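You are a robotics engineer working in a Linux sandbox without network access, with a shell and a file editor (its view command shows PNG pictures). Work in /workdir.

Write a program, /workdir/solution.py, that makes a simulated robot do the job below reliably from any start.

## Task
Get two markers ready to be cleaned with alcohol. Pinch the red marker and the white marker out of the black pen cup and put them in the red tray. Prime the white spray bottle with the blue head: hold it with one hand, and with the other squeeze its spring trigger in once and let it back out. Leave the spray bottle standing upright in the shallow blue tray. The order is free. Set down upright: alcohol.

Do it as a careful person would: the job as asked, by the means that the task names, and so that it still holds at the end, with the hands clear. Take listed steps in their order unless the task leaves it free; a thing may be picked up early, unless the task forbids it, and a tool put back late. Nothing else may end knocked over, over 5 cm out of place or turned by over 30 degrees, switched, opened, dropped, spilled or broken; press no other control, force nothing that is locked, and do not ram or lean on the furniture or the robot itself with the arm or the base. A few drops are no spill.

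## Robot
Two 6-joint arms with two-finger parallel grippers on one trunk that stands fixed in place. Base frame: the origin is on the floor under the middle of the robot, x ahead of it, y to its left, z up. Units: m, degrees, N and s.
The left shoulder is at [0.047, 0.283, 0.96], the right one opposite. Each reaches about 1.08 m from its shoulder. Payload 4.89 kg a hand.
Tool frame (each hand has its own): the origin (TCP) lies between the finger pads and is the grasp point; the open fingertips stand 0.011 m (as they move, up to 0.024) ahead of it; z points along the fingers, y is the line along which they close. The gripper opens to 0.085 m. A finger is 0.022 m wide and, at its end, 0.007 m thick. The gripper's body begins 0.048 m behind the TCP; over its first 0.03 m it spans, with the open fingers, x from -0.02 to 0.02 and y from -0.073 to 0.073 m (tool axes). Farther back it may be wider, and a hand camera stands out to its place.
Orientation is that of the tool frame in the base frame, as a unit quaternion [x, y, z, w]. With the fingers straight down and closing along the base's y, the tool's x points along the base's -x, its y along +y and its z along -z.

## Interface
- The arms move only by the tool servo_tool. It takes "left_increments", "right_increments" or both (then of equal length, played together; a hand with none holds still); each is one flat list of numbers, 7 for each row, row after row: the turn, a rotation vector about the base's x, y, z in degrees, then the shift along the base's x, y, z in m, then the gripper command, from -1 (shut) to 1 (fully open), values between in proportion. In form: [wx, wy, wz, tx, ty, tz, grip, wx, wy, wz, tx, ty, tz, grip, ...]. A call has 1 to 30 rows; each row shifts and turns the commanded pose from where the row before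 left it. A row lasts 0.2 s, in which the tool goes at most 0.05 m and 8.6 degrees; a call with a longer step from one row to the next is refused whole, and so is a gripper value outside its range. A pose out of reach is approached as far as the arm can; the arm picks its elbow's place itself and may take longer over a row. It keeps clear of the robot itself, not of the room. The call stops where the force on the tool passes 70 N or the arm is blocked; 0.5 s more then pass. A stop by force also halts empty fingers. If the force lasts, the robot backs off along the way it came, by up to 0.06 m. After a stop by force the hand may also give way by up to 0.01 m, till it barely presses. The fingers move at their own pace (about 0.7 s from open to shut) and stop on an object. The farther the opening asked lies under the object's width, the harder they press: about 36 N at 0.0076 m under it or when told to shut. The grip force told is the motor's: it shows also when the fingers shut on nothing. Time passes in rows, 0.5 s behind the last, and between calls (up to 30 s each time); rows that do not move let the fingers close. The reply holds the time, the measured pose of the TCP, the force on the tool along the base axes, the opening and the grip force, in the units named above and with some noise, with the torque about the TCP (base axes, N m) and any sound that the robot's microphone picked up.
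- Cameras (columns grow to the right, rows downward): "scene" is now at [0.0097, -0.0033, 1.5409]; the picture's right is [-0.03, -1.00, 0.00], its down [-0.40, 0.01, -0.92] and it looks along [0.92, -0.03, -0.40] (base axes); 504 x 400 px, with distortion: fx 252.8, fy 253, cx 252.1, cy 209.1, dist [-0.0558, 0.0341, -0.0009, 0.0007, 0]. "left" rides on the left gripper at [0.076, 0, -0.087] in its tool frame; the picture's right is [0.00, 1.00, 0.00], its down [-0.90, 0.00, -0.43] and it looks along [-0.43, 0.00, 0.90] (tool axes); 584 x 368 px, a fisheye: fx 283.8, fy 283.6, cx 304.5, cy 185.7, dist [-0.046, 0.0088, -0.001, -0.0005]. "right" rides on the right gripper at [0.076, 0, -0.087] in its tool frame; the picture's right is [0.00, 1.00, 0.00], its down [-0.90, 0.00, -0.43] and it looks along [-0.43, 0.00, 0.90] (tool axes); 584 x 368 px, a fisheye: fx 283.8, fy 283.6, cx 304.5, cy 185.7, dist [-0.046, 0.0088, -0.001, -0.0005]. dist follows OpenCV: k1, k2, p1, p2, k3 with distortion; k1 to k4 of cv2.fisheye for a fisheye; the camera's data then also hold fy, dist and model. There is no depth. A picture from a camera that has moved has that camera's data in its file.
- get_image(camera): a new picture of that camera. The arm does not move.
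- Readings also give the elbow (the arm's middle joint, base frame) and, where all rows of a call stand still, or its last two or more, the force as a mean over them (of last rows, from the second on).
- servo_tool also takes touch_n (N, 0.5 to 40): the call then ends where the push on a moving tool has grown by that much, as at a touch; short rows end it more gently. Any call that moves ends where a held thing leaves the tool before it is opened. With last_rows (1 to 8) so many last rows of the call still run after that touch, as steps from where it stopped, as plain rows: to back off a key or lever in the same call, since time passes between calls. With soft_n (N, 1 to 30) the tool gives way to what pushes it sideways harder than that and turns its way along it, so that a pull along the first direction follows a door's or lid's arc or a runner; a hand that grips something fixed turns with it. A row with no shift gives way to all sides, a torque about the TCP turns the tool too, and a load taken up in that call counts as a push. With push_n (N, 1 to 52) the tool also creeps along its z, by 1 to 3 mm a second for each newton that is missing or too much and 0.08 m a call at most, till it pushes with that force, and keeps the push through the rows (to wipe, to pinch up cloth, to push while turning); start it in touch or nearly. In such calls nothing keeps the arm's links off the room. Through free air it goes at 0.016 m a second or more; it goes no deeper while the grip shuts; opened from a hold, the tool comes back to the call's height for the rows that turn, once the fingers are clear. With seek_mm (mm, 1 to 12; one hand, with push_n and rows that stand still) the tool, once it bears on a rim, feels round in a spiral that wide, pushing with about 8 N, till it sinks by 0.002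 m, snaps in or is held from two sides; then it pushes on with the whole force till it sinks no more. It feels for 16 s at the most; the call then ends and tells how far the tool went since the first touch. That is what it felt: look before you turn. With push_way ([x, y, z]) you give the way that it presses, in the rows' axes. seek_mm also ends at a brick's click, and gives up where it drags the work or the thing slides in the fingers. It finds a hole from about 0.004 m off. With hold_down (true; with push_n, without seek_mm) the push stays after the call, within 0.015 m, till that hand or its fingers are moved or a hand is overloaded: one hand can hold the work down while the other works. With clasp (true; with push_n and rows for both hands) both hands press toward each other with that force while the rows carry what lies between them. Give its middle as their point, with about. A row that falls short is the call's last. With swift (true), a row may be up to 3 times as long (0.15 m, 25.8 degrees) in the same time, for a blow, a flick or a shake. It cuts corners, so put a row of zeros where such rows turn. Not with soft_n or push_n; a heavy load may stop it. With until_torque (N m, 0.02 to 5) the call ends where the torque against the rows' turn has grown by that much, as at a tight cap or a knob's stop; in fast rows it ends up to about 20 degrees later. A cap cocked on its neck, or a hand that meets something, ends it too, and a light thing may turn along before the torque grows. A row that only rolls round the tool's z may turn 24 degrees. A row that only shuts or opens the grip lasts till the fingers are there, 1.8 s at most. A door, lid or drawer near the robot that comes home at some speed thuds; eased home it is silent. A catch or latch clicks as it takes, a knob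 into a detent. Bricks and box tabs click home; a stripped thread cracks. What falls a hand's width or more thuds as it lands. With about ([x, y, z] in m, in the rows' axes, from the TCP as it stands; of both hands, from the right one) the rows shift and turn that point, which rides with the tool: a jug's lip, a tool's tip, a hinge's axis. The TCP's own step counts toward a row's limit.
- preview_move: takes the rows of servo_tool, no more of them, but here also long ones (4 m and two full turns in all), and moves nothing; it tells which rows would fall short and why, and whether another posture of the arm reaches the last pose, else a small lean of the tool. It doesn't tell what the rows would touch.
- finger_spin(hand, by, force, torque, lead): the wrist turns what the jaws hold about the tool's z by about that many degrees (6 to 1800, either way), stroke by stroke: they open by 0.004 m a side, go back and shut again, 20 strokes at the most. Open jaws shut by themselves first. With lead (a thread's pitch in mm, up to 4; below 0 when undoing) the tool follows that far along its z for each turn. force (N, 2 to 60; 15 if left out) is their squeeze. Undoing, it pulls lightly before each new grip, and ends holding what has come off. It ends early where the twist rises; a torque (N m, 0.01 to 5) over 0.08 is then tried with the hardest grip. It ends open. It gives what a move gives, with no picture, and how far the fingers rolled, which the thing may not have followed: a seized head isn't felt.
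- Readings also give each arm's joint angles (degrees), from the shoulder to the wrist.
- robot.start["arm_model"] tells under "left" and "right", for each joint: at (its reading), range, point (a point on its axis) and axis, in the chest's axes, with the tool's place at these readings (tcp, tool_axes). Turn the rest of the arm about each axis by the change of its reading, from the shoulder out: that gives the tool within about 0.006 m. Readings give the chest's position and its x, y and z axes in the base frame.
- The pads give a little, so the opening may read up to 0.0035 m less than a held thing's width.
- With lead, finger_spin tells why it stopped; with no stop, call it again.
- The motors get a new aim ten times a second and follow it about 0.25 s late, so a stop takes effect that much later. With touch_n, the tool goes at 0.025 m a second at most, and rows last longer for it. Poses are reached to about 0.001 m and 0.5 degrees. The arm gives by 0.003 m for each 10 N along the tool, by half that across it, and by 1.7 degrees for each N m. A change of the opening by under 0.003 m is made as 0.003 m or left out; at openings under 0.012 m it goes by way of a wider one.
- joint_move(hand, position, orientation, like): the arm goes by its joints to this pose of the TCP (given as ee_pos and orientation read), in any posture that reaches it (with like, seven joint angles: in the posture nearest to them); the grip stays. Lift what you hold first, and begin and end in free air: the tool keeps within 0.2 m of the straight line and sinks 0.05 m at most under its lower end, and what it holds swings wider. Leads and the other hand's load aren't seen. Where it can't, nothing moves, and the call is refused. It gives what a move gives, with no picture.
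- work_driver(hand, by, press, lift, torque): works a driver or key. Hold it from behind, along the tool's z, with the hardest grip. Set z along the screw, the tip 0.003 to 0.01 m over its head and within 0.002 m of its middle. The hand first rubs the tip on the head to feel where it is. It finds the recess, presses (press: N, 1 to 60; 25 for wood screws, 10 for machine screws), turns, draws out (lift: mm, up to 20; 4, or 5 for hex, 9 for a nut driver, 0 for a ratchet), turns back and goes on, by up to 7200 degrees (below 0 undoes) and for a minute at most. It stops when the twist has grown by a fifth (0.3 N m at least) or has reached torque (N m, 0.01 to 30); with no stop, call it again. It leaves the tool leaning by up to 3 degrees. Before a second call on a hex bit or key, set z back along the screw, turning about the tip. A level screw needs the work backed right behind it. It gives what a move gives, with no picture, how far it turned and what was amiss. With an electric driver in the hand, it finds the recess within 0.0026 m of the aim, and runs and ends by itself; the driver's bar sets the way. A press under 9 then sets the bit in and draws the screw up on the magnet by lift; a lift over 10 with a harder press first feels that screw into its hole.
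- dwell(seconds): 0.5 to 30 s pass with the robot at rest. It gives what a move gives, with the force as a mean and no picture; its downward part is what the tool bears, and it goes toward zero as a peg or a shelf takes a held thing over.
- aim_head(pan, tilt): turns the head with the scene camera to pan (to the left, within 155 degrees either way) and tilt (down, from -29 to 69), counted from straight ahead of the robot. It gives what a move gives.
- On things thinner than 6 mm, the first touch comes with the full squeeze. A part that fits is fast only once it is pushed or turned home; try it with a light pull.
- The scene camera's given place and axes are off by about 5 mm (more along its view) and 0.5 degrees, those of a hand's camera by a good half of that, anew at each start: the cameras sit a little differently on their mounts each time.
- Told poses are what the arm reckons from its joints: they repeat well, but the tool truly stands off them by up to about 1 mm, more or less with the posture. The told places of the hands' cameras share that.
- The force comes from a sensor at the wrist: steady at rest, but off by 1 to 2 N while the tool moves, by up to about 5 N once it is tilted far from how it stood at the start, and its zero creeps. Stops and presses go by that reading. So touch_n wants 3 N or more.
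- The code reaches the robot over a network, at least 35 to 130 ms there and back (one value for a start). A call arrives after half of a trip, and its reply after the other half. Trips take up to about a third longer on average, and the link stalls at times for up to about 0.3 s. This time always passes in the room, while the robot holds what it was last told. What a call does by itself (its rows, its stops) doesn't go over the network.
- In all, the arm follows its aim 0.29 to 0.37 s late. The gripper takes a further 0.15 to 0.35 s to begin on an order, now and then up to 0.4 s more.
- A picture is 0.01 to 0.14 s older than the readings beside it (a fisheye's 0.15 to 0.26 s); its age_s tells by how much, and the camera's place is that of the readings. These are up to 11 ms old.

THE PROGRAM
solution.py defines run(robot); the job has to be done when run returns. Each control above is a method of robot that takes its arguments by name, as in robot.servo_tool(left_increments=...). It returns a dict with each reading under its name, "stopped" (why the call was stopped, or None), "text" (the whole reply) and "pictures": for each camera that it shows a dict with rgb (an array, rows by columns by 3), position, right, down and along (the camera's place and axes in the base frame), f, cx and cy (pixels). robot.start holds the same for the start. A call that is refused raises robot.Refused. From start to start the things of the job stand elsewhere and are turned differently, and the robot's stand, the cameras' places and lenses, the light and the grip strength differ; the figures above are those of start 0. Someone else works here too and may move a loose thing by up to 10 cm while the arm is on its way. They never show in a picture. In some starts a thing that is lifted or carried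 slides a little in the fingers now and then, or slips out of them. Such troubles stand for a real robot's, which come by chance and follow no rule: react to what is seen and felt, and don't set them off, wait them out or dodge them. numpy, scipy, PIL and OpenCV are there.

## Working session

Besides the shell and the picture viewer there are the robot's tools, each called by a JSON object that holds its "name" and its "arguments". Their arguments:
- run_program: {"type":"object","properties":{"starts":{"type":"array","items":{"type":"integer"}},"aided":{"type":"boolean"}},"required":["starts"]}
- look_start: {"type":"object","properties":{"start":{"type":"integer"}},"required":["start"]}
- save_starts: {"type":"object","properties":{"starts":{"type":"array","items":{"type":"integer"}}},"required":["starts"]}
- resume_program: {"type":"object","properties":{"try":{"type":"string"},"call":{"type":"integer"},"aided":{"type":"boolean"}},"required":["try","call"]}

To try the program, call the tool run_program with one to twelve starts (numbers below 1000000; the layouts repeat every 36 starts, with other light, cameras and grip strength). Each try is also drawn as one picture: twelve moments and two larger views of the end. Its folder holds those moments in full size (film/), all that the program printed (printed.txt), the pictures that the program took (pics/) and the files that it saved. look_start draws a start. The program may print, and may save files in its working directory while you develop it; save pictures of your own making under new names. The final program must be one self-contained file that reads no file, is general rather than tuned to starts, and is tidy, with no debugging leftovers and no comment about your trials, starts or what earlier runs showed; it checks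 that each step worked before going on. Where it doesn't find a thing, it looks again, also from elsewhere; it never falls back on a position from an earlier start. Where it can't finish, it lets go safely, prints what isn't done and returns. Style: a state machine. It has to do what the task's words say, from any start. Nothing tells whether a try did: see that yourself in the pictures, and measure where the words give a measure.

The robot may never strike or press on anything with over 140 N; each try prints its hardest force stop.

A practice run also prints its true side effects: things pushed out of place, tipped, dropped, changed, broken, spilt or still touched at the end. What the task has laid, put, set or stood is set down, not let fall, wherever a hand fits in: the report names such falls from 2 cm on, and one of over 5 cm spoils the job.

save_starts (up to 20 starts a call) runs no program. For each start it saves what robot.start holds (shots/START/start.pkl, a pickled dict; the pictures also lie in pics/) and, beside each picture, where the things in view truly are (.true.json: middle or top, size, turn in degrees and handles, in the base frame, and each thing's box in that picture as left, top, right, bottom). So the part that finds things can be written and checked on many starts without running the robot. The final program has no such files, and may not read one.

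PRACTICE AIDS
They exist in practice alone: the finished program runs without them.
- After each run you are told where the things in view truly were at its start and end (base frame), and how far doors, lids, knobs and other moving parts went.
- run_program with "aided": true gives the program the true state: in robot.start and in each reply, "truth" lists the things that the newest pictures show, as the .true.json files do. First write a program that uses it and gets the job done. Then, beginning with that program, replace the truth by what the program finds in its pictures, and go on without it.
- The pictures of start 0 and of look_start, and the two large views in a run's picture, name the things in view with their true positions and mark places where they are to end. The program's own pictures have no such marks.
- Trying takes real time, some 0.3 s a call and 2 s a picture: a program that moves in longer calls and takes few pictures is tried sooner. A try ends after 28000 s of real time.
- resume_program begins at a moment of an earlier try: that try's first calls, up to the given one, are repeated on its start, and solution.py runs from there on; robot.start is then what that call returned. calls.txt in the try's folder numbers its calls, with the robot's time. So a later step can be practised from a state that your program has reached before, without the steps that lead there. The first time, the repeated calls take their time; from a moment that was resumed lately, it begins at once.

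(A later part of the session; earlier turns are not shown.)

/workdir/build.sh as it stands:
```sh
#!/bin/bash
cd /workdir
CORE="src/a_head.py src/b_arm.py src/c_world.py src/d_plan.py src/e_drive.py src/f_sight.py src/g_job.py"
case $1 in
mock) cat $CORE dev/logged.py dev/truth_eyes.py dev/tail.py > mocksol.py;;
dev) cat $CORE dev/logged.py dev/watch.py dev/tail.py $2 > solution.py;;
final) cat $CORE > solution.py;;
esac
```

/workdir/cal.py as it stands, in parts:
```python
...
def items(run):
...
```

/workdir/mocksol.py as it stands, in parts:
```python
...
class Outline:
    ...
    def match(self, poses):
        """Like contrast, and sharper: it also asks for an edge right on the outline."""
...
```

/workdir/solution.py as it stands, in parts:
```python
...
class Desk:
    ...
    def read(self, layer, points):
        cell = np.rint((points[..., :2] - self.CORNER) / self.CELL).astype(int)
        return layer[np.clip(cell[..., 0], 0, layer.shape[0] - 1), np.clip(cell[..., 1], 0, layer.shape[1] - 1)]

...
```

```bash
cd /workdir && cat src/f_sight.py
```

```text
# ---------------------------------------------------------------- pictures

WOOD = np.array([215.0, 200.0, 150.0], np.float32)


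def ramp(values, zero, one):
    return np.clip((values - zero) / (one - zero), 0, 1)


class Mount:
    """How a camera truly sits, from where it is told to sit, and how well the fit scored that showed it."""

    def __init__(self):
        self.offset, self.score = np.eye(4), 0.0


class Picture:
    """A picture with its colours balanced on the desk's wood, and the balls of the arms as they stood."""

    def __init__(self, data, mount, arms):
        self.told, self.mount = frame(*(np.array(data[key]) for key in ("position", "right", "along"))), mount
        self.focal, self.centre = np.array([data["f"], data["fy"]]), np.array([data["cx"], data["cy"]])
        self.distortion, self.fisheye = data["dist"], data["model"] == "fisheye"
        rgb = cv2.GaussianBlur(np.asarray(data["rgb"], np.float32), (0, 0), 0.6)
        red, green, blue = np.moveaxis(rgb, -1, 0)
        wood = (red > 100) & (np.abs(green - 0.91 * red) < 0.11 * red) & (np.abs(blue - 0.66 * red) < 0.15 * red)
        self.rgb = rgb * WOOD / (np.median(rgb[wood], axis=0) if wood.sum() > 500 else 0.9 * WOOD)
        centres, radii = np.vstack([arm.centres for arm in arms]), np.concatenate([arm.radii for arm in arms])
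        outside = np.linalg.norm(centres - self.position, axis=1) > radii + 0.025
        self.centres, self.radii = centres[outside], radii[outside] + 0.003

    @property
    def view(self):
        """The camera's true pose, as far as it is known by now."""
        return self.told @ self.mount.offset

    @property
    def position(self):
        return self.view[:3, 3]

    @cached_property
    def colours(self):
        """For each colour, how well each pixel has it, from 0 to 1."""
        total = self.rgb.sum(axis=-1) + 10
        r, g, b = np.moveaxis(self.rgb, -1, 0) / total
        light, redness, coolness = total / WOOD.sum(), r - g - 2.5 * np.maximum(g - b, 0), b - r
        hue = (g - r) / np.maximum(coolness, 0.01)
        red = ramp(redness, 0.03, 0.15) * ramp(light, 0.06, 0.12)
        glow = redness * total
        red_around = cv2.blur(red * glow, (141, 141)) / np.maximum(cv2.blur(red, (141, 141)), 0.5)
        return {"red": red,
                "scarlet": ramp(glow - np.maximum(red_around, 20), 0, 55),
                "teal": ramp(coolness, 0.10, 0.22) * ramp(hue, 0.42, 0.54),
                "blue": ramp(coolness, 0.06, 0.22) * ramp(hue, 0.68, 0.56),
                "white": ramp(coolness, -0.095, -0.035) * ramp(coolness, 0.2, 0.12) * ramp(light, 0.35, 0.7),
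                "grey": ramp(coolness, -0.08, -0.03) * ramp(coolness, 0.26, 0.14),
                "black": ramp(light, 0.55, 0.3) * ramp(redness * light, 0.05, 0.02) * ramp(coolness, 0.25, 0.15),
                "wood": ramp(light, 0.45, 0.6) * (r - g < 0.06) * (b > 0.2) * ((coolness < -0.06) | (light > 1.1))}

    def project(self, points):
        x, y, z = np.moveaxis(((points - self.position) @ self.view[:3, :3]).astype(np.float32), -1, 0)
        k = self.distortion
        if self.fisheye:
            radius = np.hypot(x, y) + 1e-9
            angle = np.arctan2(radius, z)
            square = angle * angle
            scale = angle * (1 + square * (k[0] + square * (k[1] + square * (k[2] + square * k[3])))) / radius
            u, v, seen = x * scale, y * scale, angle < 1.04
        else:
            a, b = x / np.maximum(z, 0.01), y / np.maximum(z, 0.01)
            square = a * a + b * b
            scale = 1 + square * (k[0] + square * (k[1] + square * k[4]))
            u = a * scale + 2 * k[2] * a * b + k[3] * (square + 2 * a * a)
            v, seen = b * scale + k[2] * (square + 2 * b * b) + 2 * k[3] * a * b, square < 2.5
        return np.where(seen[..., None], np.stack([u, v], axis=-1) * self.focal + self.centre, -9).astype(np.float32)

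    @staticmethod
    def sample(layer, pixels):
        """The layer's values at a table of pixels."""
        return cv2.remap(layer.astype(np.float32, copy=False), pixels, None, cv2.INTER_LINEAR)

    def shows(self, points, things=()):
        """Which points lie in the picture, hidden by neither the arms nor these things."""
        pixels = self.project(points)
        shown = np.all((pixels > 6) & (pixels < np.subtract(self.rgb.shape[1::-1], 7)), axis=-1)
        rays, centres = points - self.position, self.centres - self.position
        along = np.clip(unit(rays) @ centres.T, 0, np.linalg.norm(rays, axis=1, keepdims=True))
        shown &= np.all(dot(centres, centres) + along * (along - 2 * unit(rays) @ centres.T) > self.radii ** 2, axis=1)
        if things:
            way_out = points[:, None] - np.arange(0.005, 0.25, 0.005)[:, None] * unit(rays)[:, None]
            ahead = dot(way_out - self.position, rays[:, None]) > 0
            for thing in things:
                low, high = thing.bounds()
                near = ahead & np.all((way_out > low - 0.002) & (way_out < high + 0.002), axis=-1)
                near[near] = thing.distance(way_out[near]) < 0.0015
                shown &= ~near.any(axis=1)
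        return shown


# ---------------------------------------------------------------- fitting outlines

PROBE_PIXELS = np.array([-6.0, -2.5, -0.9, 0.9, 2.5, 6.0])
Fit = namedtuple("Fit", "score shown pose")


class Outline:
    """Probes just inside and outside the outline that a part has in a picture, fixed to the thing."""

    def __init__(self, picture, part, pose, things=None):
        self.picture, self.layer = picture, picture.colours[part.colour]
        rays = placed(pose, part.corners) - picture.position
        sight = unit(rays.mean(axis=0))
        view = frame(sight, unit(np.cross(sight, picture.view[:3, 1])), sight)[:3, :3]
        flat = rays @ view[:, :2] / np.maximum(rays @ view[:, 2:], 0.01)
        hull = cv2.convexHull(flat.astype(np.float32), returnPoints=False).ravel()
        hull = np.append(hull, hull[0])
        marks = np.append(0, np.cumsum(np.linalg.norm(np.diff(flat[hull], axis=0), axis=1)))
        at = np.interp((np.arange(part.probes) + 0.5) / part.probes * marks[-1], marks, np.arange(len(hull)))
        start, edge = rays[hull[at.astype(int)]], np.diff(rays[hull], axis=0)[at.astype(int)]
        points = start + (at % 1)[:, None] * edge
        pixel = np.linalg.norm(points, axis=1, keepdims=True) / picture.focal[0]
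        probes = points[:, None] + np.clip(pixel * PROBE_PIXELS, -0.006, 0.006)[..., None] * unit(np.cross(edge, points))[:, None]
        if things is not None:
            probes = probes[picture.shows(points + picture.position, things)]
        self.probes = placed(np.linalg.inv(pose), probes + picture.position)

    def contrast(self, poses):
        """For each pose, the sum over the probes of how much more the inside has the colour than the outside."""
        pixels = self.picture.project(placed(poses, self.probes[::2, [0, -1]].reshape(-1, 3)))
        values = self.picture.sample(self.layer, pixels)
        return 2 * np.sum(values[:, ::2] - values[:, 1::2], axis=1)

    def match(self, poses):
        """Like contrast, and sharper: it also asks for an edge right on the outline."""
        pixels = self.picture.project(placed(poses, self.probes.reshape(-1, 3)))
        deep, inner, _, _, outer, far = self.picture.sample(self.layer, pixels).reshape(len(poses), -1, 6).T
        rgb = self.picture.sample(self.picture.rgb, pixels).reshape(len(poses), -1, 6, 3)
        edge = np.linalg.norm(rgb[:, :, 2] - rgb[:, :, 3], axis=-1).T
        return np.sum(0.25 * (deep - far) + 0.25 * (inner - outer) + 0.6 * inner * edge / (edge + 40), axis=0)


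def refine(shape, pose, pictures, spread, things=(), pivot=None, rounds=12):
    """The pose near this one in which the shape fits the pictures best.

    Spread tells how far it may shift along and turn about the axes of the pivot, which is level unless given.
    """
    pivot = standing(placed(pose, shape.corners).mean(axis=0)) if pivot is None else pivot
    rest, spread = np.linalg.inv(pivot) @ pose, np.asarray(spread, float)
    random, mean, covariance = np.random.default_rng(0), np.zeros(6), np.eye(6)
    probes = len(pictures) * sum(part.probes for part in shape.parts)
    for remaining in range(rounds, -1, -1):
        pose = pivot @ twist(mean * spread) @ rest
        screens = things if things is None else [*things, *(Thing("", screen, pose) for screen in shape.screens)]
        outlines = [Outline(picture, part, pose, screens) for picture in pictures for part in shape.parts]
        outlines = [outline for outline in outlines if len(outline.probes)]
        shown = sum(len(outline.probes) for outline in outlines)
        if not remaining or not shown:
            score = sum(outline.match(pose[None])[0] for outline in outlines) / max(shown, 0.25 * probes)
            return Fit(score, shown / probes, pose)
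        steps = random.multivariate_normal(mean, covariance, 30 * np.count_nonzero(spread), method="eigh")
        poses = pivot @ twist(steps * spread) @ rest
        scores = sum(outline.match(poses) for outline in outlines) / shown
        best = steps[np.argsort(0.002 * dot(steps, steps) - scores)[:len(steps) // 7]]
        covariance = 0.2 * covariance + 0.8 * (best - mean).T @ (best - mean) / len(best)
        mean = best.mean(axis=0)


def search(shape, pictures, rests, places, count=4):
    """The few best poses, well apart, of those that the rests take when they are shifted to the places."""
    part, found = shape.parts[0], []
    hints = [cv2.dilate(picture.colours[part.colour], np.ones((7, 7))) for picture in pictures]
    tiles = np.unique(np.rint(places / 0.12), axis=0, return_inverse=True)[1].ravel()
    for rest in rests:
        corners = placed(rest, part.corners)
        middles = places + np.average(corners, axis=0, weights=ramp(corners[:, 2], *corners[:, 2].max() - [0.2, 0]))
        likely = sum(picture.sample(hint, picture.project(middles[None]))[0] > 0.3 for picture, hint in zip(pictures, hints))
        for tile in np.unique(tiles[likely > 0]):
            poses = shifted(rest, places[(tiles == tile) & (likely > 0)])
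            middle = shifted(rest, (poses[:, :3, 3] - rest[:3, 3]).mean(axis=0))
            scores = sum(Outline(picture, part, middle).contrast(poses) for picture in pictures for part in shape.parts)
            found.append((scores.max(), poses[scores.argmax()]))
    best = []
    for _, pose in sorted(found, key=lambda pair: -pair[0]):
        if all(shape.offset(pose, other) > 0.02 for other in best):
            best.append(pose)
            if len(best) == count:
                break
    return best


# ---------------------------------------------------------------- finding and measuring

BETTER, GONE, FOUND, SURE, CALIBRATED = 0.05, 0.16, 0.25, 0.45, 0.6
REACH, NEAR = 1.3, 0.13
PADS = Shape([rod(OPEN, 0, 0.01)], [Part("black", np.column_stack(combinations(
    [-0.0105, 0.0105], [0.043 * side, 0.0445 * side], [-0.0285, 0.009])), 48) for side in (-1, 1)])
# How far a fit may shift and turn a thing, along and about x, y and z.
FLAT, ROUND = np.array([0.008, 0.008, 0, 0, 0, 8]), np.array([0.006, 0.006, 0, 0, 0, 0])
FREE, ON_MOUNT = np.array([0.004, 0.004, 0.003, 4, 4, 4]), np.array([0.003, 0.003, 0.005, 0, 0, 0.3])
SLIDING, SWINGING = np.array([0.001, 0.001, 0.006, 0.5, 1, 0]), np.array([0.003, 0.001, 0.006, 0.5, 4, 0])
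SPINNING = np.array([0, 0, 0, 0.5, 0, 3])


def grid(middle, radius, spacing, z=DESK):
    """Places on a level disc."""
    x, y = combinations(*[np.arange(-radius, radius + 1e-9, spacing)] * 2)
    return triple(middle[0] + x, middle[1] + y, z)[np.hypot(x, y) <= radius]


def upright_rests(count, span=360):
    return standing(np.zeros(3), np.arange(count) * span / count)


def leaning_rests(tilts, count, span=360):
    """Poses of a marker that leans by these angles, with its foot on the floor."""
    heading, tilt = combinations(np.arange(count) * span / count, tilts)
    axis = way(heading, tilt - 90.0)
    origin = axis * MARKER_HALF * np.where(tilt[:, None] < 45, 1, UP) + MARKER_RADIUS * np.sin(np.radians(tilt))[:, None] * UP
    return frame(origin, way(heading, tilt), axis)


class Eyes:
    """Takes pictures and keeps the world's things up to date with them."""

    def __init__(self, robot, world):
        self.robot, self.world = robot, world
        self.mounts = {camera: Mount() for camera in ("scene", "left", "right")}

    def shoot(self, camera):
        """A new picture. Where it shows the open fingers' pads, they tell how the camera sits on its hand."""
        arms, mount = self.world.arms, self.mounts[camera]
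        picture = Picture(self.robot.get_image(camera=camera)["pictures"][camera], mount, [arm.cloud() for arm in arms])
        for arm in arms:
            if arm.name == camera and arm.width > OPEN - 0.001 and mount.score < CALIBRATED:
                view = picture.view
                fit = refine(PADS, arm.pose, [picture], ON_MOUNT, None, view, rounds=16)
                if fit.score > max(mount.score, SURE):
                    mount.offset = np.linalg.inv(picture.told) @ arm.pose @ np.linalg.inv(fit.pose) @ view
                    mount.score = fit.score
        return picture

    def map_desk(self, pictures):
        points = Desk.POINTS.reshape(-1, 3)
        bare = np.zeros(Desk.POINTS.shape[:2], bool)
        for picture in pictures:
            wood = picture.sample(picture.colours["wood"], picture.project(Desk.POINTS)) > 0.5
            wood[wood] = picture.shows(points[wood.ravel()])
            bare |= wood
        labels = ndimage.label(ndimage.binary_opening(bare, iterations=2))[0]
        if not labels.any():
            raise Setback("the desk is not in sight")
        bare &= ndimage.binary_dilation(labels == np.bincount(labels[labels > 0]).argmax(), iterations=2)
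        bearing, reach = heading_of(Desk.POINTS).astype(int) // 2 + 90, np.linalg.norm(Desk.POINTS[..., :2], axis=-1)
        edge = np.full(181, np.inf)
        np.minimum.at(edge, bearing[bare], reach[bare])
        self.world.desk = Desk(reach >= ndimage.grey_opening(edge, 7)[bearing], bare)

    def fit(self, thing, pictures, spread, pose=None, pivot=None):
        return refine(thing.shape, thing.pose if pose is None else pose, pictures, spread, self.world.measured(thing), pivot)

    def kinds(self, thing, places):
        """The ways in which a thing may rest at these places: its poses at the origin, the places, and their spread."""
        world = self.world
        if thing.shape is CUP:
            return [(upright_rests(1), places, ROUND)]
        if thing.shape.load is None:
            return [(upright_rests(15, 180), places, FLAT)]
        places = world.floor(places)
        if thing.shape is BOTTLE:
            lying = [upright_rests(45) @ rest for rest in BOTTLE_LYING]
            return [(rests, places, FLAT) for rests in (upright_rests(18), *lying)] + [(np.vstack(lying)[::2], places, FREE)]
        kinds = [(leaning_rests([90], 18, 180), places, FLAT), (leaning_rests([78], 24), places, FREE)]
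        if np.any(world.cup.surrounds(places)):
            feet = world.floor(grid(world.cup.place, CUP_RADIUS - 0.01, 0.003))
            kinds[:0] = [(leaning_rests([0], 1), feet, ROUND), (leaning_rests([5, 20, 35], 12), feet, FREE)]
        return kinds

    def possible(self, thing, pose):
        """Whether a marker or the bottle can have this pose without reaching into something else."""
        if thing.shape.load is None:
            return True
        centres, radii = placed(pose, thing.shape.load[:, :3]), thing.shape.load[:, 3]
        others = [*self.world.measured(thing), self.world.desk]
        return all(np.min(other.distance(centres) - radii) > -0.004 for other in others)

    def find(self, thing, pictures, near=None):
        """The best fit of a thing near a place, or anywhere on the desk; None if the pictures do not show it."""
        desk, fits = self.world.desk, []
        places = grid(np.zeros(2), REACH, 0.01) if near is None else grid(near, NEAR, 0.005)
        for miss in thing.misses * (near is None):
            places = places[np.linalg.norm(places - miss, axis=1) > 0.08]
        for rests, spots, spread in self.kinds(thing, places[desk.read(desk.beyond, places) < 0]):
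            for pose in search(thing.shape, pictures, rests, spots):
                fit = self.fit(thing, pictures, spread, pose)
                if fit.score > FOUND and self.possible(thing, fit.pose):
                    fits.append((fit.score * fit.shown ** 0.5 * (0.8 if spread is FREE else 1), fit))
            if any(fit.score > SURE for _, fit in fits):
                break
        return max(fits, key=lambda pair: pair[0])[1] if fits else None

    def locate(self, thing, pictures):
        if fit := self.find(thing, pictures):
            self.world.put(thing, fit.pose, ROUGH)

    def measure(self, thing, pictures):
        if fit := self.find(thing, pictures, thing.place):
            self.world.put(thing, fit.pose, 0.0)
            thing.misses = []
            if thing is self.world.blue_tray:
                self.find_figures(pictures)

    def find_figures(self, pictures):
        world, tray = self.world, self.world.blue_tray
        places = grid(tray.place, BLUE_HALF[0], 0.003)
        world.figures = []
        for pose in search(FIGURE, pictures, upright_rests(1), world.floor(places[tray.surrounds(places)]), count=6):
            figure = Thing("figure", FIGURE, pose)
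            fit = self.fit(figure, pictures, ROUND)
            if fit.score * fit.shown > 0.17 and all(other.distance(fit.pose[:3, 3] + 0.01 * UP) > 0.01 for other in world.measured(None)):
                figure.pose = fit.pose
                world.figures.append(figure)

    def has_moved(self, thing, pictures, tolerance):
        """Whether the pictures show that a thing has left the place where it was measured."""
        fit = self.fit(thing, pictures, FLAT)
        shift, sight = fit.pose[:3, 3] - thing.place, unit((thing.place - pictures[0].position) * [1, 1, 0])
        shift -= 0.5 * (shift @ sight) * sight
        return fit.shown > 0.15 and (fit.score < GONE or np.linalg.norm(shift) > tolerance)

    def fit_hold(self, arm, pictures, seeds, spread):
        """The best fit of the held thing near these poses, with the spread's z along its slide and y across the pads."""
        across, fits = np.cross([0, 1, 0], arm.slide_way), []
        for pose in seeds:
            turned_tool = pose @ np.linalg.inv(arm.hold)
            pivot = frame(arm.pose[:3, 3], turned_tool[:3, :3] @ across, turned_tool[:3, :3] @ arm.slide_way)
            fits.append(self.fit(arm.held, pictures, spread, pose, pivot))
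        return max(fits, key=lambda fit: fit.score * fit.shown ** 0.5)

    def swung_seeds(self, arm, side_views):
        """For each turn about the fingers' closing line, the best pose of the held thing anywhere between the fingers."""
        slide, depth = combinations(np.arange(0, 0.11, 0.004), np.arange(-0.056, 0.025, 0.004))
        steps = slide[:, None] * arm.slide_way + depth[:, None] * unit(UP - arm.slide_way[2] * arm.slide_way)
        tools = arm.pose @ twist(np.arange(-40, 41, 10.0)[:, None] * [0, 0, 0, 0, 1, 0])
        return [pose for tool in tools
                for pose in search(arm.held.shape, side_views, [tool @ arm.hold], steps @ tool[:3, :3].T, count=1)]

    def find_slid(self, arm, own_view, side_views):
        """The pose of the held thing if the pictures show that it has slid in the fingers, else None."""
        thing, pictures, down = arm.held, [own_view, *side_views], arm.pose[:3, :3] @ arm.slide_way
        here = self.fit(thing, pictures, FREE / 4)
        slid = self.fit_hold(arm, pictures, [shifted(thing.pose, slide * down) for slide in (0, 0.02, 0.04, 0.065, 0.09)], SLIDING)
        spread = SWINGING + SPINNING * (thing.shape is BOTTLE and arm.width < 2 * BODY_HALF[1] - 0.004)
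        swung = self.fit_hold(arm, pictures, [thing.pose, slid.pose, *self.swung_seeds(arm, side_views)], spread)
        if swung.score > max(here.score + BETTER, slid.score + BETTER, FOUND):
            pose = swung.pose
        elif slid.score > max(here.score + BETTER, FOUND):
            pose = shifted(thing.pose, (slid.pose[:3, 3] - thing.place) @ down * down)
        else:
            return None
        return pose if thing.shape.offset(pose, thing.pose) > 0.004 else None
```

```bash
cd /workdir && cat src/g_job.py
```

```text
# ---------------------------------------------------------------- the job

class State(Enum):
    SURVEY = auto()
    SEARCH = auto()
    MEASURE = auto()
    CHOOSE = auto()
    PINCH_MARKER = auto()
    LAY_MARKER = auto()
    TAKE_BOTTLE = auto()
    PRIME_BOTTLE = auto()
    STAND_BOTTLE = auto()
    PUT_ASIDE = auto()
    RECOVER = auto()
    FINISH = auto()
    DONE = auto()


MOST_SETBACKS, MOST_STEPS = 14, 220
SQUEEZE, SQUEEZED = 0.040, (0.044, 0.055)


class Job:
    """The state machine. Each state has a method of its name, which returns the next state."""

    def __init__(self, robot):
        self.world = World()
        self.driver = Driver(robot, self.world)
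        self.eyes = Eyes(robot, self.world)
        self.front = robot.start["head pan, tilt"][0]
        self.grips = standing_grips(self.world)
        self.grip = self.taken_from = None
        self.set_down, self.primed = set(), False
        self.missed = []
        self.mapped = False

    def run(self):
        state, setbacks, steps = State.SEARCH, 0, 0
        while state is not State.DONE:
            steps += 1
            if setbacks > MOST_SETBACKS or steps > MOST_STEPS:
                state = State.FINISH
            try:
                state = getattr(self, state.name.lower())()
            except Setback as setback:
                print(f"{state.name}: {setback}")
                state, setbacks = State.RECOVER, setbacks + 1
                self.world.unrest = min(0.3 * setbacks, 2.0)

    @property
    def wanted(self):
        """The things of the job, but for those that two whole searches have not found."""
        return [thing for thing in self.world.fixtures + self.world.markers if self.missed.count(thing) < 2]

    @property
    def missing(self):
        return [thing for thing in self.wanted if thing.pose is None]

    @property
    def waiting(self):
        """The markers that are still to be laid in the red tray."""
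        return [marker for marker in self.world.markers if marker.measured and not self.delivered(marker, self.world.red_tray)]

    def choose(self):
        world = self.world
        if self.missing:
            return State.SEARCH
        if not all(thing.measured for thing in self.wanted):
            return State.MEASURE
        if self.waiting and world.cup.measured and world.red_tray.measured:
            return State.PINCH_MARKER
        if world.bottle.measured and world.blue_tray.measured:
            if not (self.primed and self.delivered(world.bottle, world.blue_tray)):
                return State.TAKE_BOTTLE
        return State.FINISH

    def delivered(self, thing, tray):
        """Whether the thing was set down by hand and is seen to rest in the tray, the bottle upright."""
        return (thing in self.set_down and thing.measured and np.all(tray.surrounds(placed(thing.pose, thing.shape.load[:, :3])))
                and (thing.upright or thing is not self.world.bottle))

    # Looking

    @property
    def holder(self):
        return next((arm for arm in self.world.arms if arm.held), None)

    def park_others(self, arm=None):
        for other in self.world.arms:
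            if other is not arm and not other.held:
                self.driver.park(other)

    def glance(self, turn=0.0):
        self.driver.aim_head(self.front + turn)
        return self.eyes.shoot("scene")

    def inspect(self, target, distance, elevation, subjects=(), count=3):
        """Pictures of a place, taken by a hand camera from different sides."""
        arms, pictures = self.world.arms, []
        for _ in range(count):
            sights = [unit(target - picture.position) for picture in pictures]
            arm, joints = plan_view(self.world, arms, target, distance, elevation, subjects, sights)
            arms = [arm]
            self.park_others(arm)
            self.driver.set_width(arm, OPEN)
            self.driver.travel(arm, joints)
            pictures.append(self.eyes.shoot(arm.name))
        return pictures

    def confirm(self, thing, pictures):
        """Makes sure that a thing, and the vessel in which it rests, are still where they were measured."""
        for subject in {thing: None, self.world.vessel_of(thing): None}:
            if subject.measured and self.eyes.has_moved(subject, pictures, 0.012):
                self.world.mistrust(subject)
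                raise Setback(f"the {subject.name} is not where it was")

    def survey(self):
        """Checks from the head that nothing has been moved, and places anew what has."""
        self.park_others()
        pictures = [self.glance()]
        for thing in self.world.things([self.holder and self.holder.held]):
            if thing in self.world.fixtures:
                if thing.doubt < ROUGH and self.eyes.has_moved(thing, pictures, 0.025):
                    self.world.mistrust(thing)
                if thing.doubt == ROUGH:
                    self.eyes.locate(thing, pictures)
        return State.PUT_ASIDE if self.holder else State.CHOOSE

    def search(self):
        """Looks for what is missing: from the head, then with a hand camera from high over the desk."""
        world = self.world
        self.park_others()
        for turns in ((25, 0, -25), (-65, -45), (45, 65)):
            if missing := [thing for thing in self.missing if thing in world.fixtures]:
                pictures = [self.glance(turn) for turn in turns]
                if not self.mapped:
                    self.eyes.map_desk(pictures)
                    self.mapped = True
                for thing in missing:
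                    self.eyes.locate(thing, pictures)
        for marker in world.markers:
            if marker in self.missing and not marker.misses and world.cup.pose is not None:
                marker.pose, marker.doubt = shifted(world.cup.pose, MARKER_HALF * UP), ROUGH
        turn, reach = combinations([0, 28, -28], [0.7, 0.95])
        places = reach[:, None] * way(self.front + turn) + DESK * UP
        if last_seen := [thing.misses[0] for thing in self.missing if thing.misses]:
            places = places[np.argsort(cdist(places, last_seen).min(axis=1))]
        for place in places:
            if self.missing:
                pictures = self.inspect(place, 0.45, 65, count=1)
                for thing in self.missing:
                    self.eyes.locate(thing, pictures)
        if missing := self.missing:
            self.missed += missing
            for thing in missing:
                thing.misses = []
            raise Setback("nowhere to be seen: " + ", ".join(f"the {thing.name}" for thing in missing))
        return State.CHOOSE

    def measure(self):
        """Measures the first thing whose pose is in doubt, and the markers beside it."""
        world = self.world
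        thing = next(thing for thing in self.wanted if not thing.measured)
        place, tall = world.floor(thing.middle), thing.middle[2] > DESK + 0.04
        markers = [marker for marker in world.things() if marker in world.markers and np.linalg.norm(world.floor(marker.place) - place) < 0.06]
        pictures = self.inspect(place + 0.11 * tall * UP, 0.27, 35 if tall else 60, [thing, *markers])
        self.confirm(thing, pictures)
        for subject in [thing, *markers]:
            if not subject.measured:
                self.eyes.measure(subject, pictures)
        if thing.measured and np.linalg.norm(world.floor(thing.middle) - place) > 0.06:
            thing.doubt = SLIGHT
        elif not thing.measured:
            thing.misses.append(world.floor(thing.place))
            thing.pose = None
            raise Setback(f"the {thing.name} is not where it should be")
        return State.CHOOSE

    # Carrying

    def first_route(self, poses):
        """The number of the first of these tool poses to which the held thing can be carried, and the legs that lead there."""
        arm = self.holder
        upright = arm.held is self.world.bottle and arm.held.pose[2, 2] > 0.9
        for number, pose in enumerate(poses):
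            for level in (True,) if upright else (True, False):
                if legs := self.world.route(arm, arm.inverse(pose, arm.flipped), level):
                    return number, legs
        raise Setback(f"there is no way to carry the {arm.held.name}")

    def carry_in_view(self, legs=None, earlier=()):
        """Carries the held thing along the legs, if any, and returns a picture of it from the other hand."""
        arm, viewer = self.holder, self.world.other(self.holder)
        legs = legs or [np.array([arm.joints] * 2)]
        target = placed(arm.forward(legs[-1][-1]), arm.load[:, :3]).mean(axis=0)
        elevation = 25 if arm.held is self.world.bottle else 45
        sights = [unit(target - picture.position) for picture in earlier]
        try:
            _, joints = plan_view(self.world, [viewer], target, 0.3, elevation, [arm.held], sights, legs)
        except Setback:
            joints = REST[viewer.flipped]
        self.driver.set_width(viewer, OPEN)
        self.driver.travel(viewer, joints)
        self.driver.follow(arm, legs)
        return self.eyes.shoot(viewer.name)

    def has_slid(self, side_view):
        """Whether the held thing has slid in the fingers. A view from another side makes sure, and tells how it sits."""
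        arm = self.holder
        own_view = self.eyes.shoot(arm.name)
        if self.eyes.find_slid(arm, own_view, [side_view]) is None:
            return False
        pose = self.eyes.find_slid(arm, own_view, [side_view, self.carry_in_view(earlier=[side_view])])
        if pose is None:
            return False
        arm.held.pose, arm.hold = pose, np.linalg.inv(arm.pose) @ pose
        if arm.held is self.world.bottle:
            self.grip = self.grip.slid()
        return True

    def let_down(self, pose, tray=None):
        """Lowers the held thing till it is borne, at about this pose of the tool, lets go and draws the hand clear."""
        driver, arm = self.driver, self.holder
        thing = arm.held
        early = driver.feel(arm, shifted(pose, 0.012 * UP), TOUCH)
        if early and tray:
            self.world.mistrust(tray)
            raise Setback(f"the {thing.name} touched something above the floor of the {tray.name}")
        if not early and not driver.feel(arm, shifted(pose, -0.015 * UP), TOUCH, step=0.002):
            raise Setback(f"the {thing.name} did not touch down")
        driver.straight(arm, shifted(arm.pose, 0.0007 * UP))
        self.set_down.add(thing)
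        if thing is self.world.bottle:
            self.leave_bottle(arm)
        else:
            driver.release(arm, PINCH_RELEASE)
            driver.straight(arm, shifted(arm.pose, LAY_HOVER * UP))

    def leave_bottle(self, arm):
        """Opens the hand and draws it back. Where the bottle has slid, the fingers first come out from under its head."""
        driver = self.driver
        excess = arm.pose[2, 3] - self.world.floor(arm.held.place)[2] - max(self.grip.first_pose[2, 3], BELOW_TRIGGER)
        if excess > 0.004 and arm.width < 2 * NECK_RADIUS + 0.006:
            driver.release(arm, NARROW)
            driver.feel(arm, shifted(arm.pose, -excess * UP), TOUCH)
        driver.release(arm, self.grip.opening)
        driver.straight(arm, backed(arm.pose, GRIP_RUN), 0.3)

    def put_aside(self):
        """Puts the held thing on bare desk, where it can be taken anew; or else the bottle back where it was."""
        world, arm = self.world, self.holder
        self.has_slid(self.carry_in_view())
        self.park_others()
        if bottle := arm.held is world.bottle:
            feet = [*itertools.islice(plan_regrip(world, self.grip, self.remaining_costs()), 8), self.taken_from]
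            poses, hover = [foot @ self.grip.pose for foot in feet], GRIP_LIFT
        else:
            poses, hover = [lay.pose for lay in itertools.islice(plan_lay_aside(world, arm), 4)], LAY_HOVER
        number, legs = self.first_route(shifted(pose, hover * UP) for pose in poses)
        self.driver.follow(arm, legs)
        self.let_down(poses[number])
        if bottle and number == len(poses) - 1:
            raise Setback("the bottle had to be put back")
        return State.SURVEY

    # The markers

    def pinch_marker(self):
        world, driver, waiting = self.world, self.driver, self.waiting
        plans = [(plan, marker) for marker in waiting if (plan := plan_pinch(world, marker))]
        if not plans:
            for marker in waiting:
                self.set_down.add(marker)
                marker.doubt = SLIGHT
            raise Setback("there is no way to pinch a marker")
        (_, arm, flipped, pose, lift), marker = min(plans, key=lambda pair: pair[0].cost)
        self.park_others(arm)
        driver.set_width(arm, PINCH_OPEN)
        driver.travel(arm, arm.inverse(backed(pose, PINCH_RUN), flipped))
        self.confirm(marker, [self.eyes.shoot(arm.name)])
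        hold = np.linalg.inv(pose) @ marker.pose
        self.take(arm, marker, pose, 2 * MARKER_RADIUS, hold)
        for other in waiting:
            other.doubt = SLIGHT * (other is not marker)
        driver.straight(arm, shifted(arm.pose, lift))
        return State.LAY_MARKER

    def take(self, arm, thing, pose, width, hold):
        self.set_down.discard(thing)
        if self.driver.feel(arm, pose):
            self.world.mistrust(thing)
            raise Setback(f"the hand bumped into something at the {thing.name}")
        self.driver.grasp(arm, thing, width, hold)

    def lay_marker(self):
        world, arm = self.world, self.holder
        lay = plan_lay(world, arm, arm.flipped, arm.held, arm.hold, world.red_tray.pose)
        if not lay:
            raise Setback("there is no way to lay the marker in the tray")
        picture = self.carry_in_view(self.first_route([shifted(lay.pose, LAY_HOVER * UP)])[1])
        if self.has_slid(picture):
            return State.LAY_MARKER
        self.confirm(world.red_tray, [picture])
        self.let_down(lay.pose, world.red_tray)
        return State.SURVEY

    # The bottle

    def remaining_costs(self):
        """For each grip, what the rest of the job costs once the bottle is held with it, without a new grip."""
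        spots = tray_spots(self.world) if self.world.blue_tray.measured else None
        return {grip: grip.cost + (plan_stand(self.world, grip, spots)[0] if spots else 0)
                if self.primed or grip.frees_trigger else np.inf for grip in self.grips}

    def needs_regrip(self, grip):
        return not (self.world.bottle.upright and (self.primed or grip.frees_trigger))

    def best_grip(self):
        """The grip with which to take the bottle now, if there is one that the job can go on from."""
        world, remaining = self.world, self.remaining_costs()
        if world.bottle.upright:
            regrip = min(*remaining.values(), 100) + REGRIP_COST
            after = {grip: min(cost, regrip + grip.cost + 1.5 * (not grip.frees_trigger and not self.primed))
                     for grip, cost in remaining.items()}
        else:
            after = {grip: grip.cost + 4 * (grip.width < 2 * BODY_HALF[1])
                     for grip in self.grips + fetching_grips(world) if grip.fetches or not grip.flipped}
        costs = {grip: 2 * grip_cost(world, grip, world.bottle.pose[None])[0] + cost + whim
                 for (grip, cost), whim in zip(after.items(), world.whim(len(after)))}
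        for grip in sorted(costs, key=costs.get)[:8]:
            if np.isfinite(costs[grip]):
                if not self.needs_regrip(grip) or next(plan_regrip(world, grip, remaining), None) is not None:
                    return grip
        return None

    def take_bottle(self):
        driver, bottle = self.driver, self.world.bottle
        grip = self.grip = self.best_grip()
        if not grip:
            self.world.mistrust(bottle)
            raise Setback("there is no way to grip the bottle")
        arm, pose = grip.arm, bottle.pose @ grip.pose
        self.park_others(arm)
        driver.set_width(arm, grip.opening)
        driver.travel(arm, arm.inverse(backed(pose, GRIP_RUN), grip.flipped))
        self.confirm(bottle, [self.eyes.shoot(arm.name)])
        self.taken_from = bottle.pose
        self.take(arm, bottle, pose, grip.width, np.linalg.inv(grip.pose))
        driver.straight(arm, shifted(arm.pose, GRIP_LIFT * UP))
        if self.needs_regrip(grip):
            return State.PUT_ASIDE
        return State.STAND_BOTTLE if self.primed else State.PRIME_BOTTLE

    def prime_bottle(self):
        world, driver, bottle = self.world, self.driver, self.world.bottle
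        holder, presser = self.holder, world.other(self.holder)
        driver.travel(presser, REST[True])
        driver.set_width(presser, OPEN)
        plans = list(itertools.islice(plan_priming(world, self.grip), 6))
        number, legs = self.first_route(foot @ self.grip.pose for foot, _ in plans)
        reach = plans[number][1]
        driver.follow(holder, legs)
        waiting = presser.inverse(bottle.pose @ backed(reach, TRIGGER_RUN), True)
        driver.travel(presser, waiting)
        if self.has_slid(self.eyes.shoot(presser.name)):
            return State.PRIME_BOTTLE if self.grip.frees_trigger else State.PUT_ASIDE
        driver.travel(presser, waiting)
        if driver.feel(presser, bottle.pose @ reach, TOUCH):
            raise Setback("the hand bumped into the bottle")
        try:
            driver.set_width(presser, SQUEEZE)
        finally:
            width = presser.width
            self.primed = "click" in driver.heard or SQUEEZED[0] < width < SQUEEZED[1]
            driver.set_width(presser, OPEN)
        driver.straight(presser, backed(presser.pose, TRIGGER_RUN), 0.3)
        if not self.primed:
            raise Setback(f"the trigger did not go in: the fingers shut at {width:.3f} m")
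        driver.park(presser)
        return State.STAND_BOTTLE

    def stand_bottle(self):
        world = self.world
        cost, foot = plan_stand(world, self.grip, tray_spots(world))
        if foot is None or cost + self.grip.cost > min(self.remaining_costs().values()) + REGRIP_COST + 1:
            return State.PUT_ASIDE
        picture = self.carry_in_view(self.first_route([shifted(foot, TRAY_HOVER * UP) @ self.grip.pose])[1])
        if self.has_slid(picture):
            return State.STAND_BOTTLE
        self.confirm(world.blue_tray, [picture])
        self.let_down(foot @ self.grip.pose, world.blue_tray)
        return State.SURVEY

    # What goes wrong, and the end

    def recover(self):
        """Draws the hands clear. Fingers that have lost their load may have shut on a thin part of it."""
        for arm in sorted(self.world.arms, key=lambda arm: bool(arm.held)):
            if not arm.held and arm.asked_width == 0 and arm.width > 0.002:
                self.driver.let_go(arm)
            self.driver.back_out(arm)
        return State.SURVEY

    def finish(self):
        """Lets go of what is still held, parks the arms, and tells what is done."""
        world = self.world
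        for _ in range(2):
            if self.holder:
                with suppress(Setback):
                    self.put_aside()
        for arm in world.arms:
            with suppress(Setback):
                if arm.held:
                    self.driver.let_go(arm)
                    self.driver.back_out(arm)
                self.driver.park(arm)
        undone = [f"the {marker.name} is not in the red tray" for marker in world.markers
                  if not self.delivered(marker, world.red_tray)]
        undone += ["the spray bottle is not primed"] * (not self.primed)
        undone += ["the spray bottle does not stand in the blue tray"] * (not self.delivered(world.bottle, world.blue_tray))
        print("Not done: " + "; ".join(undone) + "." if undone else
              "Both markers lie in the red tray, and the primed spray bottle stands in the blue tray.")
        return State.DONE


def run(robot):
    Job(robot).run()
```

```bash
cd /workdir && cp -r src src_v5 && ./build.sh final && python3 - <<'E'
import re,ast,collections
s=open('solution.py').read()
t=ast.parse(s)
names=collections.Counter(re.findall(r'[A-Za-z_]\w*',s))
defs=set()
for n in ast.walk(t):
    if isinstance(n,(ast.FunctionDef,ast.ClassDef)): defs.add(n.name)
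    if isinstance(n,ast.Name) and isinstance(n.ctx,ast.Store): defs.add(n.id)
    if isinstance(n,ast.Attribute) and isinstance(n.ctx,ast.Store): defs.add(n.attr)
    if isinstance(n,ast.arg): defs.add(n.arg)
loads=collections.Counter()
for n in ast.walk(t):
    if isinstance(n,ast.Name) and isinstance(n.ctx,ast.Load): loads[n.id]+=1
    if isinstance(n,ast.Attribute) and isinstance(n.ctx,ast.Load): loads[n.attr]+=1
print(sorted(d for d in defs if not loads[d]))
for i,l in enumerate(s.splitlines(),1):
    if len(l)>120: print(i,len(l))
print(len(s.splitlines()))
E
python3 -m pyflakes solution.py 2>&1 | head; grep -n "squeeze\|\.force" dev/*.py mock.py | head
```

```text
['HEAD_HEIGHT', '_', '__init__', 'choose', 'finish', 'lay_marker', 'pinch_marker', 'prime_bottle', 'recover', 'squeeze', 'stand_bottle', 'survey', 'take_bottle']
203 129
315 124
411 122
485 126
488 126
561 122
629 126
634 122
729 121
757 129
760 124
762 121
840 122
887 121
893 121
903 122
906 123
913 123
1195 130
1249 125
1291 126
1332 125
1344 125
1392 138
1404 121
1413 122
1424 131
1495 127
1512 129
1598 143
1615 127
1641 121
1673 122
1853 124
1860
python3.13: No module named pyflakes
dev/exp1.py:11:        d.straight(arm, pose(z, f, short=0.012)); d.set_width(arm, 0); print(z, arm.width, arm.squeeze, true_bottle(d.robot.seen)[:3, 3].round(3)); d.set_width(arm, OPEN)
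```

```bash
cd /workdir && cat ed.py && grep -n "has_moved\|def confirm" -A6 dev/*.py mock.py | head -70
```

```text
class F:
    def __init__(s,p): s.p='/workdir/'+p; s.s=open(s.p).read()
    def sub(s,old,new):
        assert s.s.count(old)==1,(s.s.count(old),old)
        s.s=s.s.replace(old,new); return s
    def cut(s,a,b,new):
        assert s.s.count(a)==1,(s.s.count(a),a)
        i=s.s.index(a); j=s.s.index(b,i) if b else len(s.s); s.s=s.s[:i]+new+s.s[j:]; return s
    def __enter__(s): return s
    def __exit__(s,t,*a):
        if t is None: open(s.p,'w').write(s.s)
dev/truth_eyes.py:37:    def has_moved(s, thing, pictures, tolerance): return False
dev/truth_eyes.py-38-    def find_slid(s, arm, own, sides): return None
--
dev/watch.py:39:    def has_moved(s, thing, pictures, tolerance):
dev/watch.py:40:        r = super().has_moved(thing, pictures, tolerance)
dev/watch.py-41-        if r or tolerance < 0.03: log("  * moved?", thing.name, r, f"{s.last.score:.2f}/{s.last.shown:.2f} d{1000 * apart(s.last.pose, thing.pose)[0]:.0f}")
dev/watch.py-42-        return r
dev/watch.py-43-    def find_slid(s, arm, own, sides):
dev/watch.py-44-        s.all = []; r = super().find_slid(arm, own, sides); pictures = [*sides, own]; k = lambda f: f.score * f.shown ** 0.5; th = copy.copy(arm.held)
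dev/watch.py-45-        if r is not None: th.pose = r
dev/watch.py-46-        s.tell(f"hold slide {1000 * th.shape.offset(th.pose, arm.held.pose):.0f} here {s.all[0].score:.2f} slid {max(s.all[1:6], key=k).score:.2f} swung {max(s.all[6:], key=k).score:.2f} dist {[round(float(np.linalg.norm(p.position - th.middle)), 2) for p in pictures]}", th)
```

```bash
cd /workdir && cat runs/0{16,24}_*/log.txt 2>/dev/null | grep "moved?" | awk '{print}' | sed 's/^.*moved? //' | python3 -c "
import sys,re,collections
d=collections.defaultdict(list)
for l in sys.stdin:
    m=re.match(r'(.*) (True|False) ([-\d.]+)/([\d.]+) d(\d+)',l)
    if m: d[m[1],m[2]].append((float(m[3]),float(m[4]),int(m[5])))
for k,v in sorted(d.items()): print(k,len(v),sorted(v)[:14])
"; ls runs | tail -25
```

```text
('blue tray', 'False') 76 [(0.0, 0.0, 0), (0.34, 0.97, 13), (0.35, 1.0, 35), (0.36, 0.75, 17), (0.38, 0.92, 10), (0.38, 0.97, 12), (0.4, 0.94, 11), (0.4, 0.95, 11), (0.41, 0.92, 12), (0.44, 1.0, 21), (0.44, 1.0, 23), (0.44, 1.0, 25), (0.45, 1.0, 25), (0.46, 1.0, 36)]
('blue tray', 'True') 3 [(0.03, 0.67, 10), (0.64, 0.84, 53), (0.81, 0.5, 41)]
('pen cup', 'False') 74 [(0.54, 1.0, 3), (0.56, 1.0, 1), (0.63, 1.0, 0), (0.64, 1.0, 2), (0.64, 1.0, 14), (0.66, 0.69, 3), (0.67, 1.0, 14), (0.69, 0.71, 3), (0.69, 0.71, 5), (0.69, 1.0, 15), (0.7, 0.69, 3), (0.7, 1.0, 15), (0.7, 1.0, 15), (0.71, 0.79, 2)]
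('pen cup', 'True') 1 [(0.03, 0.92, 10)]
('red marker', 'False') 20 [(0.54, 0.97, 2), (0.61, 1.0, 2), (0.64, 1.0, 2), (0.65, 1.0, 3), (0.66, 0.74, 2), (0.67, 0.47, 8), (0.67, 0.54, 10), (0.69, 0.51, 7), (0.78, 0.51, 4), (0.79, 0.51, 1), (0.8, 0.46, 12), (0.8, 0.5, 2), (0.8, 0.5, 6), (0.82, 0.51, 0)]
('red tray', 'False') 107 [(0.44, 1.0, 16), (0.45, 0.95, 8), (0.47, 0.95, 6), (0.52, 0.88, 5), (0.58, 0.84, 5), (0.59, 0.95, 7), (0.59, 1.0, 11), (0.59, 1.0, 11), (0.59, 1.0, 11), (0.6, 0.92, 3), (0.6, 0.94, 8), (0.6, 1.0, 11), (0.6, 1.0, 11), (0.6, 1.0, 12)]
('red tray', 'True') 2 [(0.51, 0.78, 26), (0.7, 0.83, 33)]
('spray bottle', 'False') 94 [(0.21, 0.64, 2), (0.25, 0.9, 5), (0.25, 0.91, 4), (0.27, 0.8, 3), (0.28, 0.68, 9), (0.31, 0.68, 13), (0.31, 0.69, 7), (0.31, 0.87, 3), (0.32, 0.64, 7), (0.33, 0.69, 11), (0.34, 0.63, 7), (0.34, 0.84, 32), (0.34, 0.91, 2), (0.34, 1.0, 6)]
('spray bottle', 'True') 3 [(0.0, 0.62, 10), (0.06, 0.91, 5), (0.44, 0.61, 43)]
('white marker', 'False') 22 [(0.58, 1.0, 4), (0.61, 0.43, 10), (0.63, 0.43, 4), (0.63, 1.0, 2), (0.73, 0.43, 7), (0.74, 0.43, 8), (0.74, 0.43, 10), (0.75, 0.43, 11), (0.75, 0.46, 1), (0.78, 0.43, 6), (0.78, 0.43, 7), (0.78, 0.43, 8), (0.79, 0.43, 7), (0.79, 0.43, 9)]
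('white marker', 'True') 6 [(0.07, 0.43, 8), (0.07, 0.44, 4), (0.07, 0.44, 7), (0.11, 0.43, 9), (0.12, 0.89, 38), (0.32, 0.9, 47)]
017_start76
017_start80
017_start84
017_start87
018_start80
019_start88
019_start89
019_start90
019_start91
019_start92
019_start93
019_start94
019_start95
020_start93
021_start93
022_start93
023_start93
024_start90
024_start91
024_start92
024_start93
024_start95
024_start96
024_start97
024_start98
```

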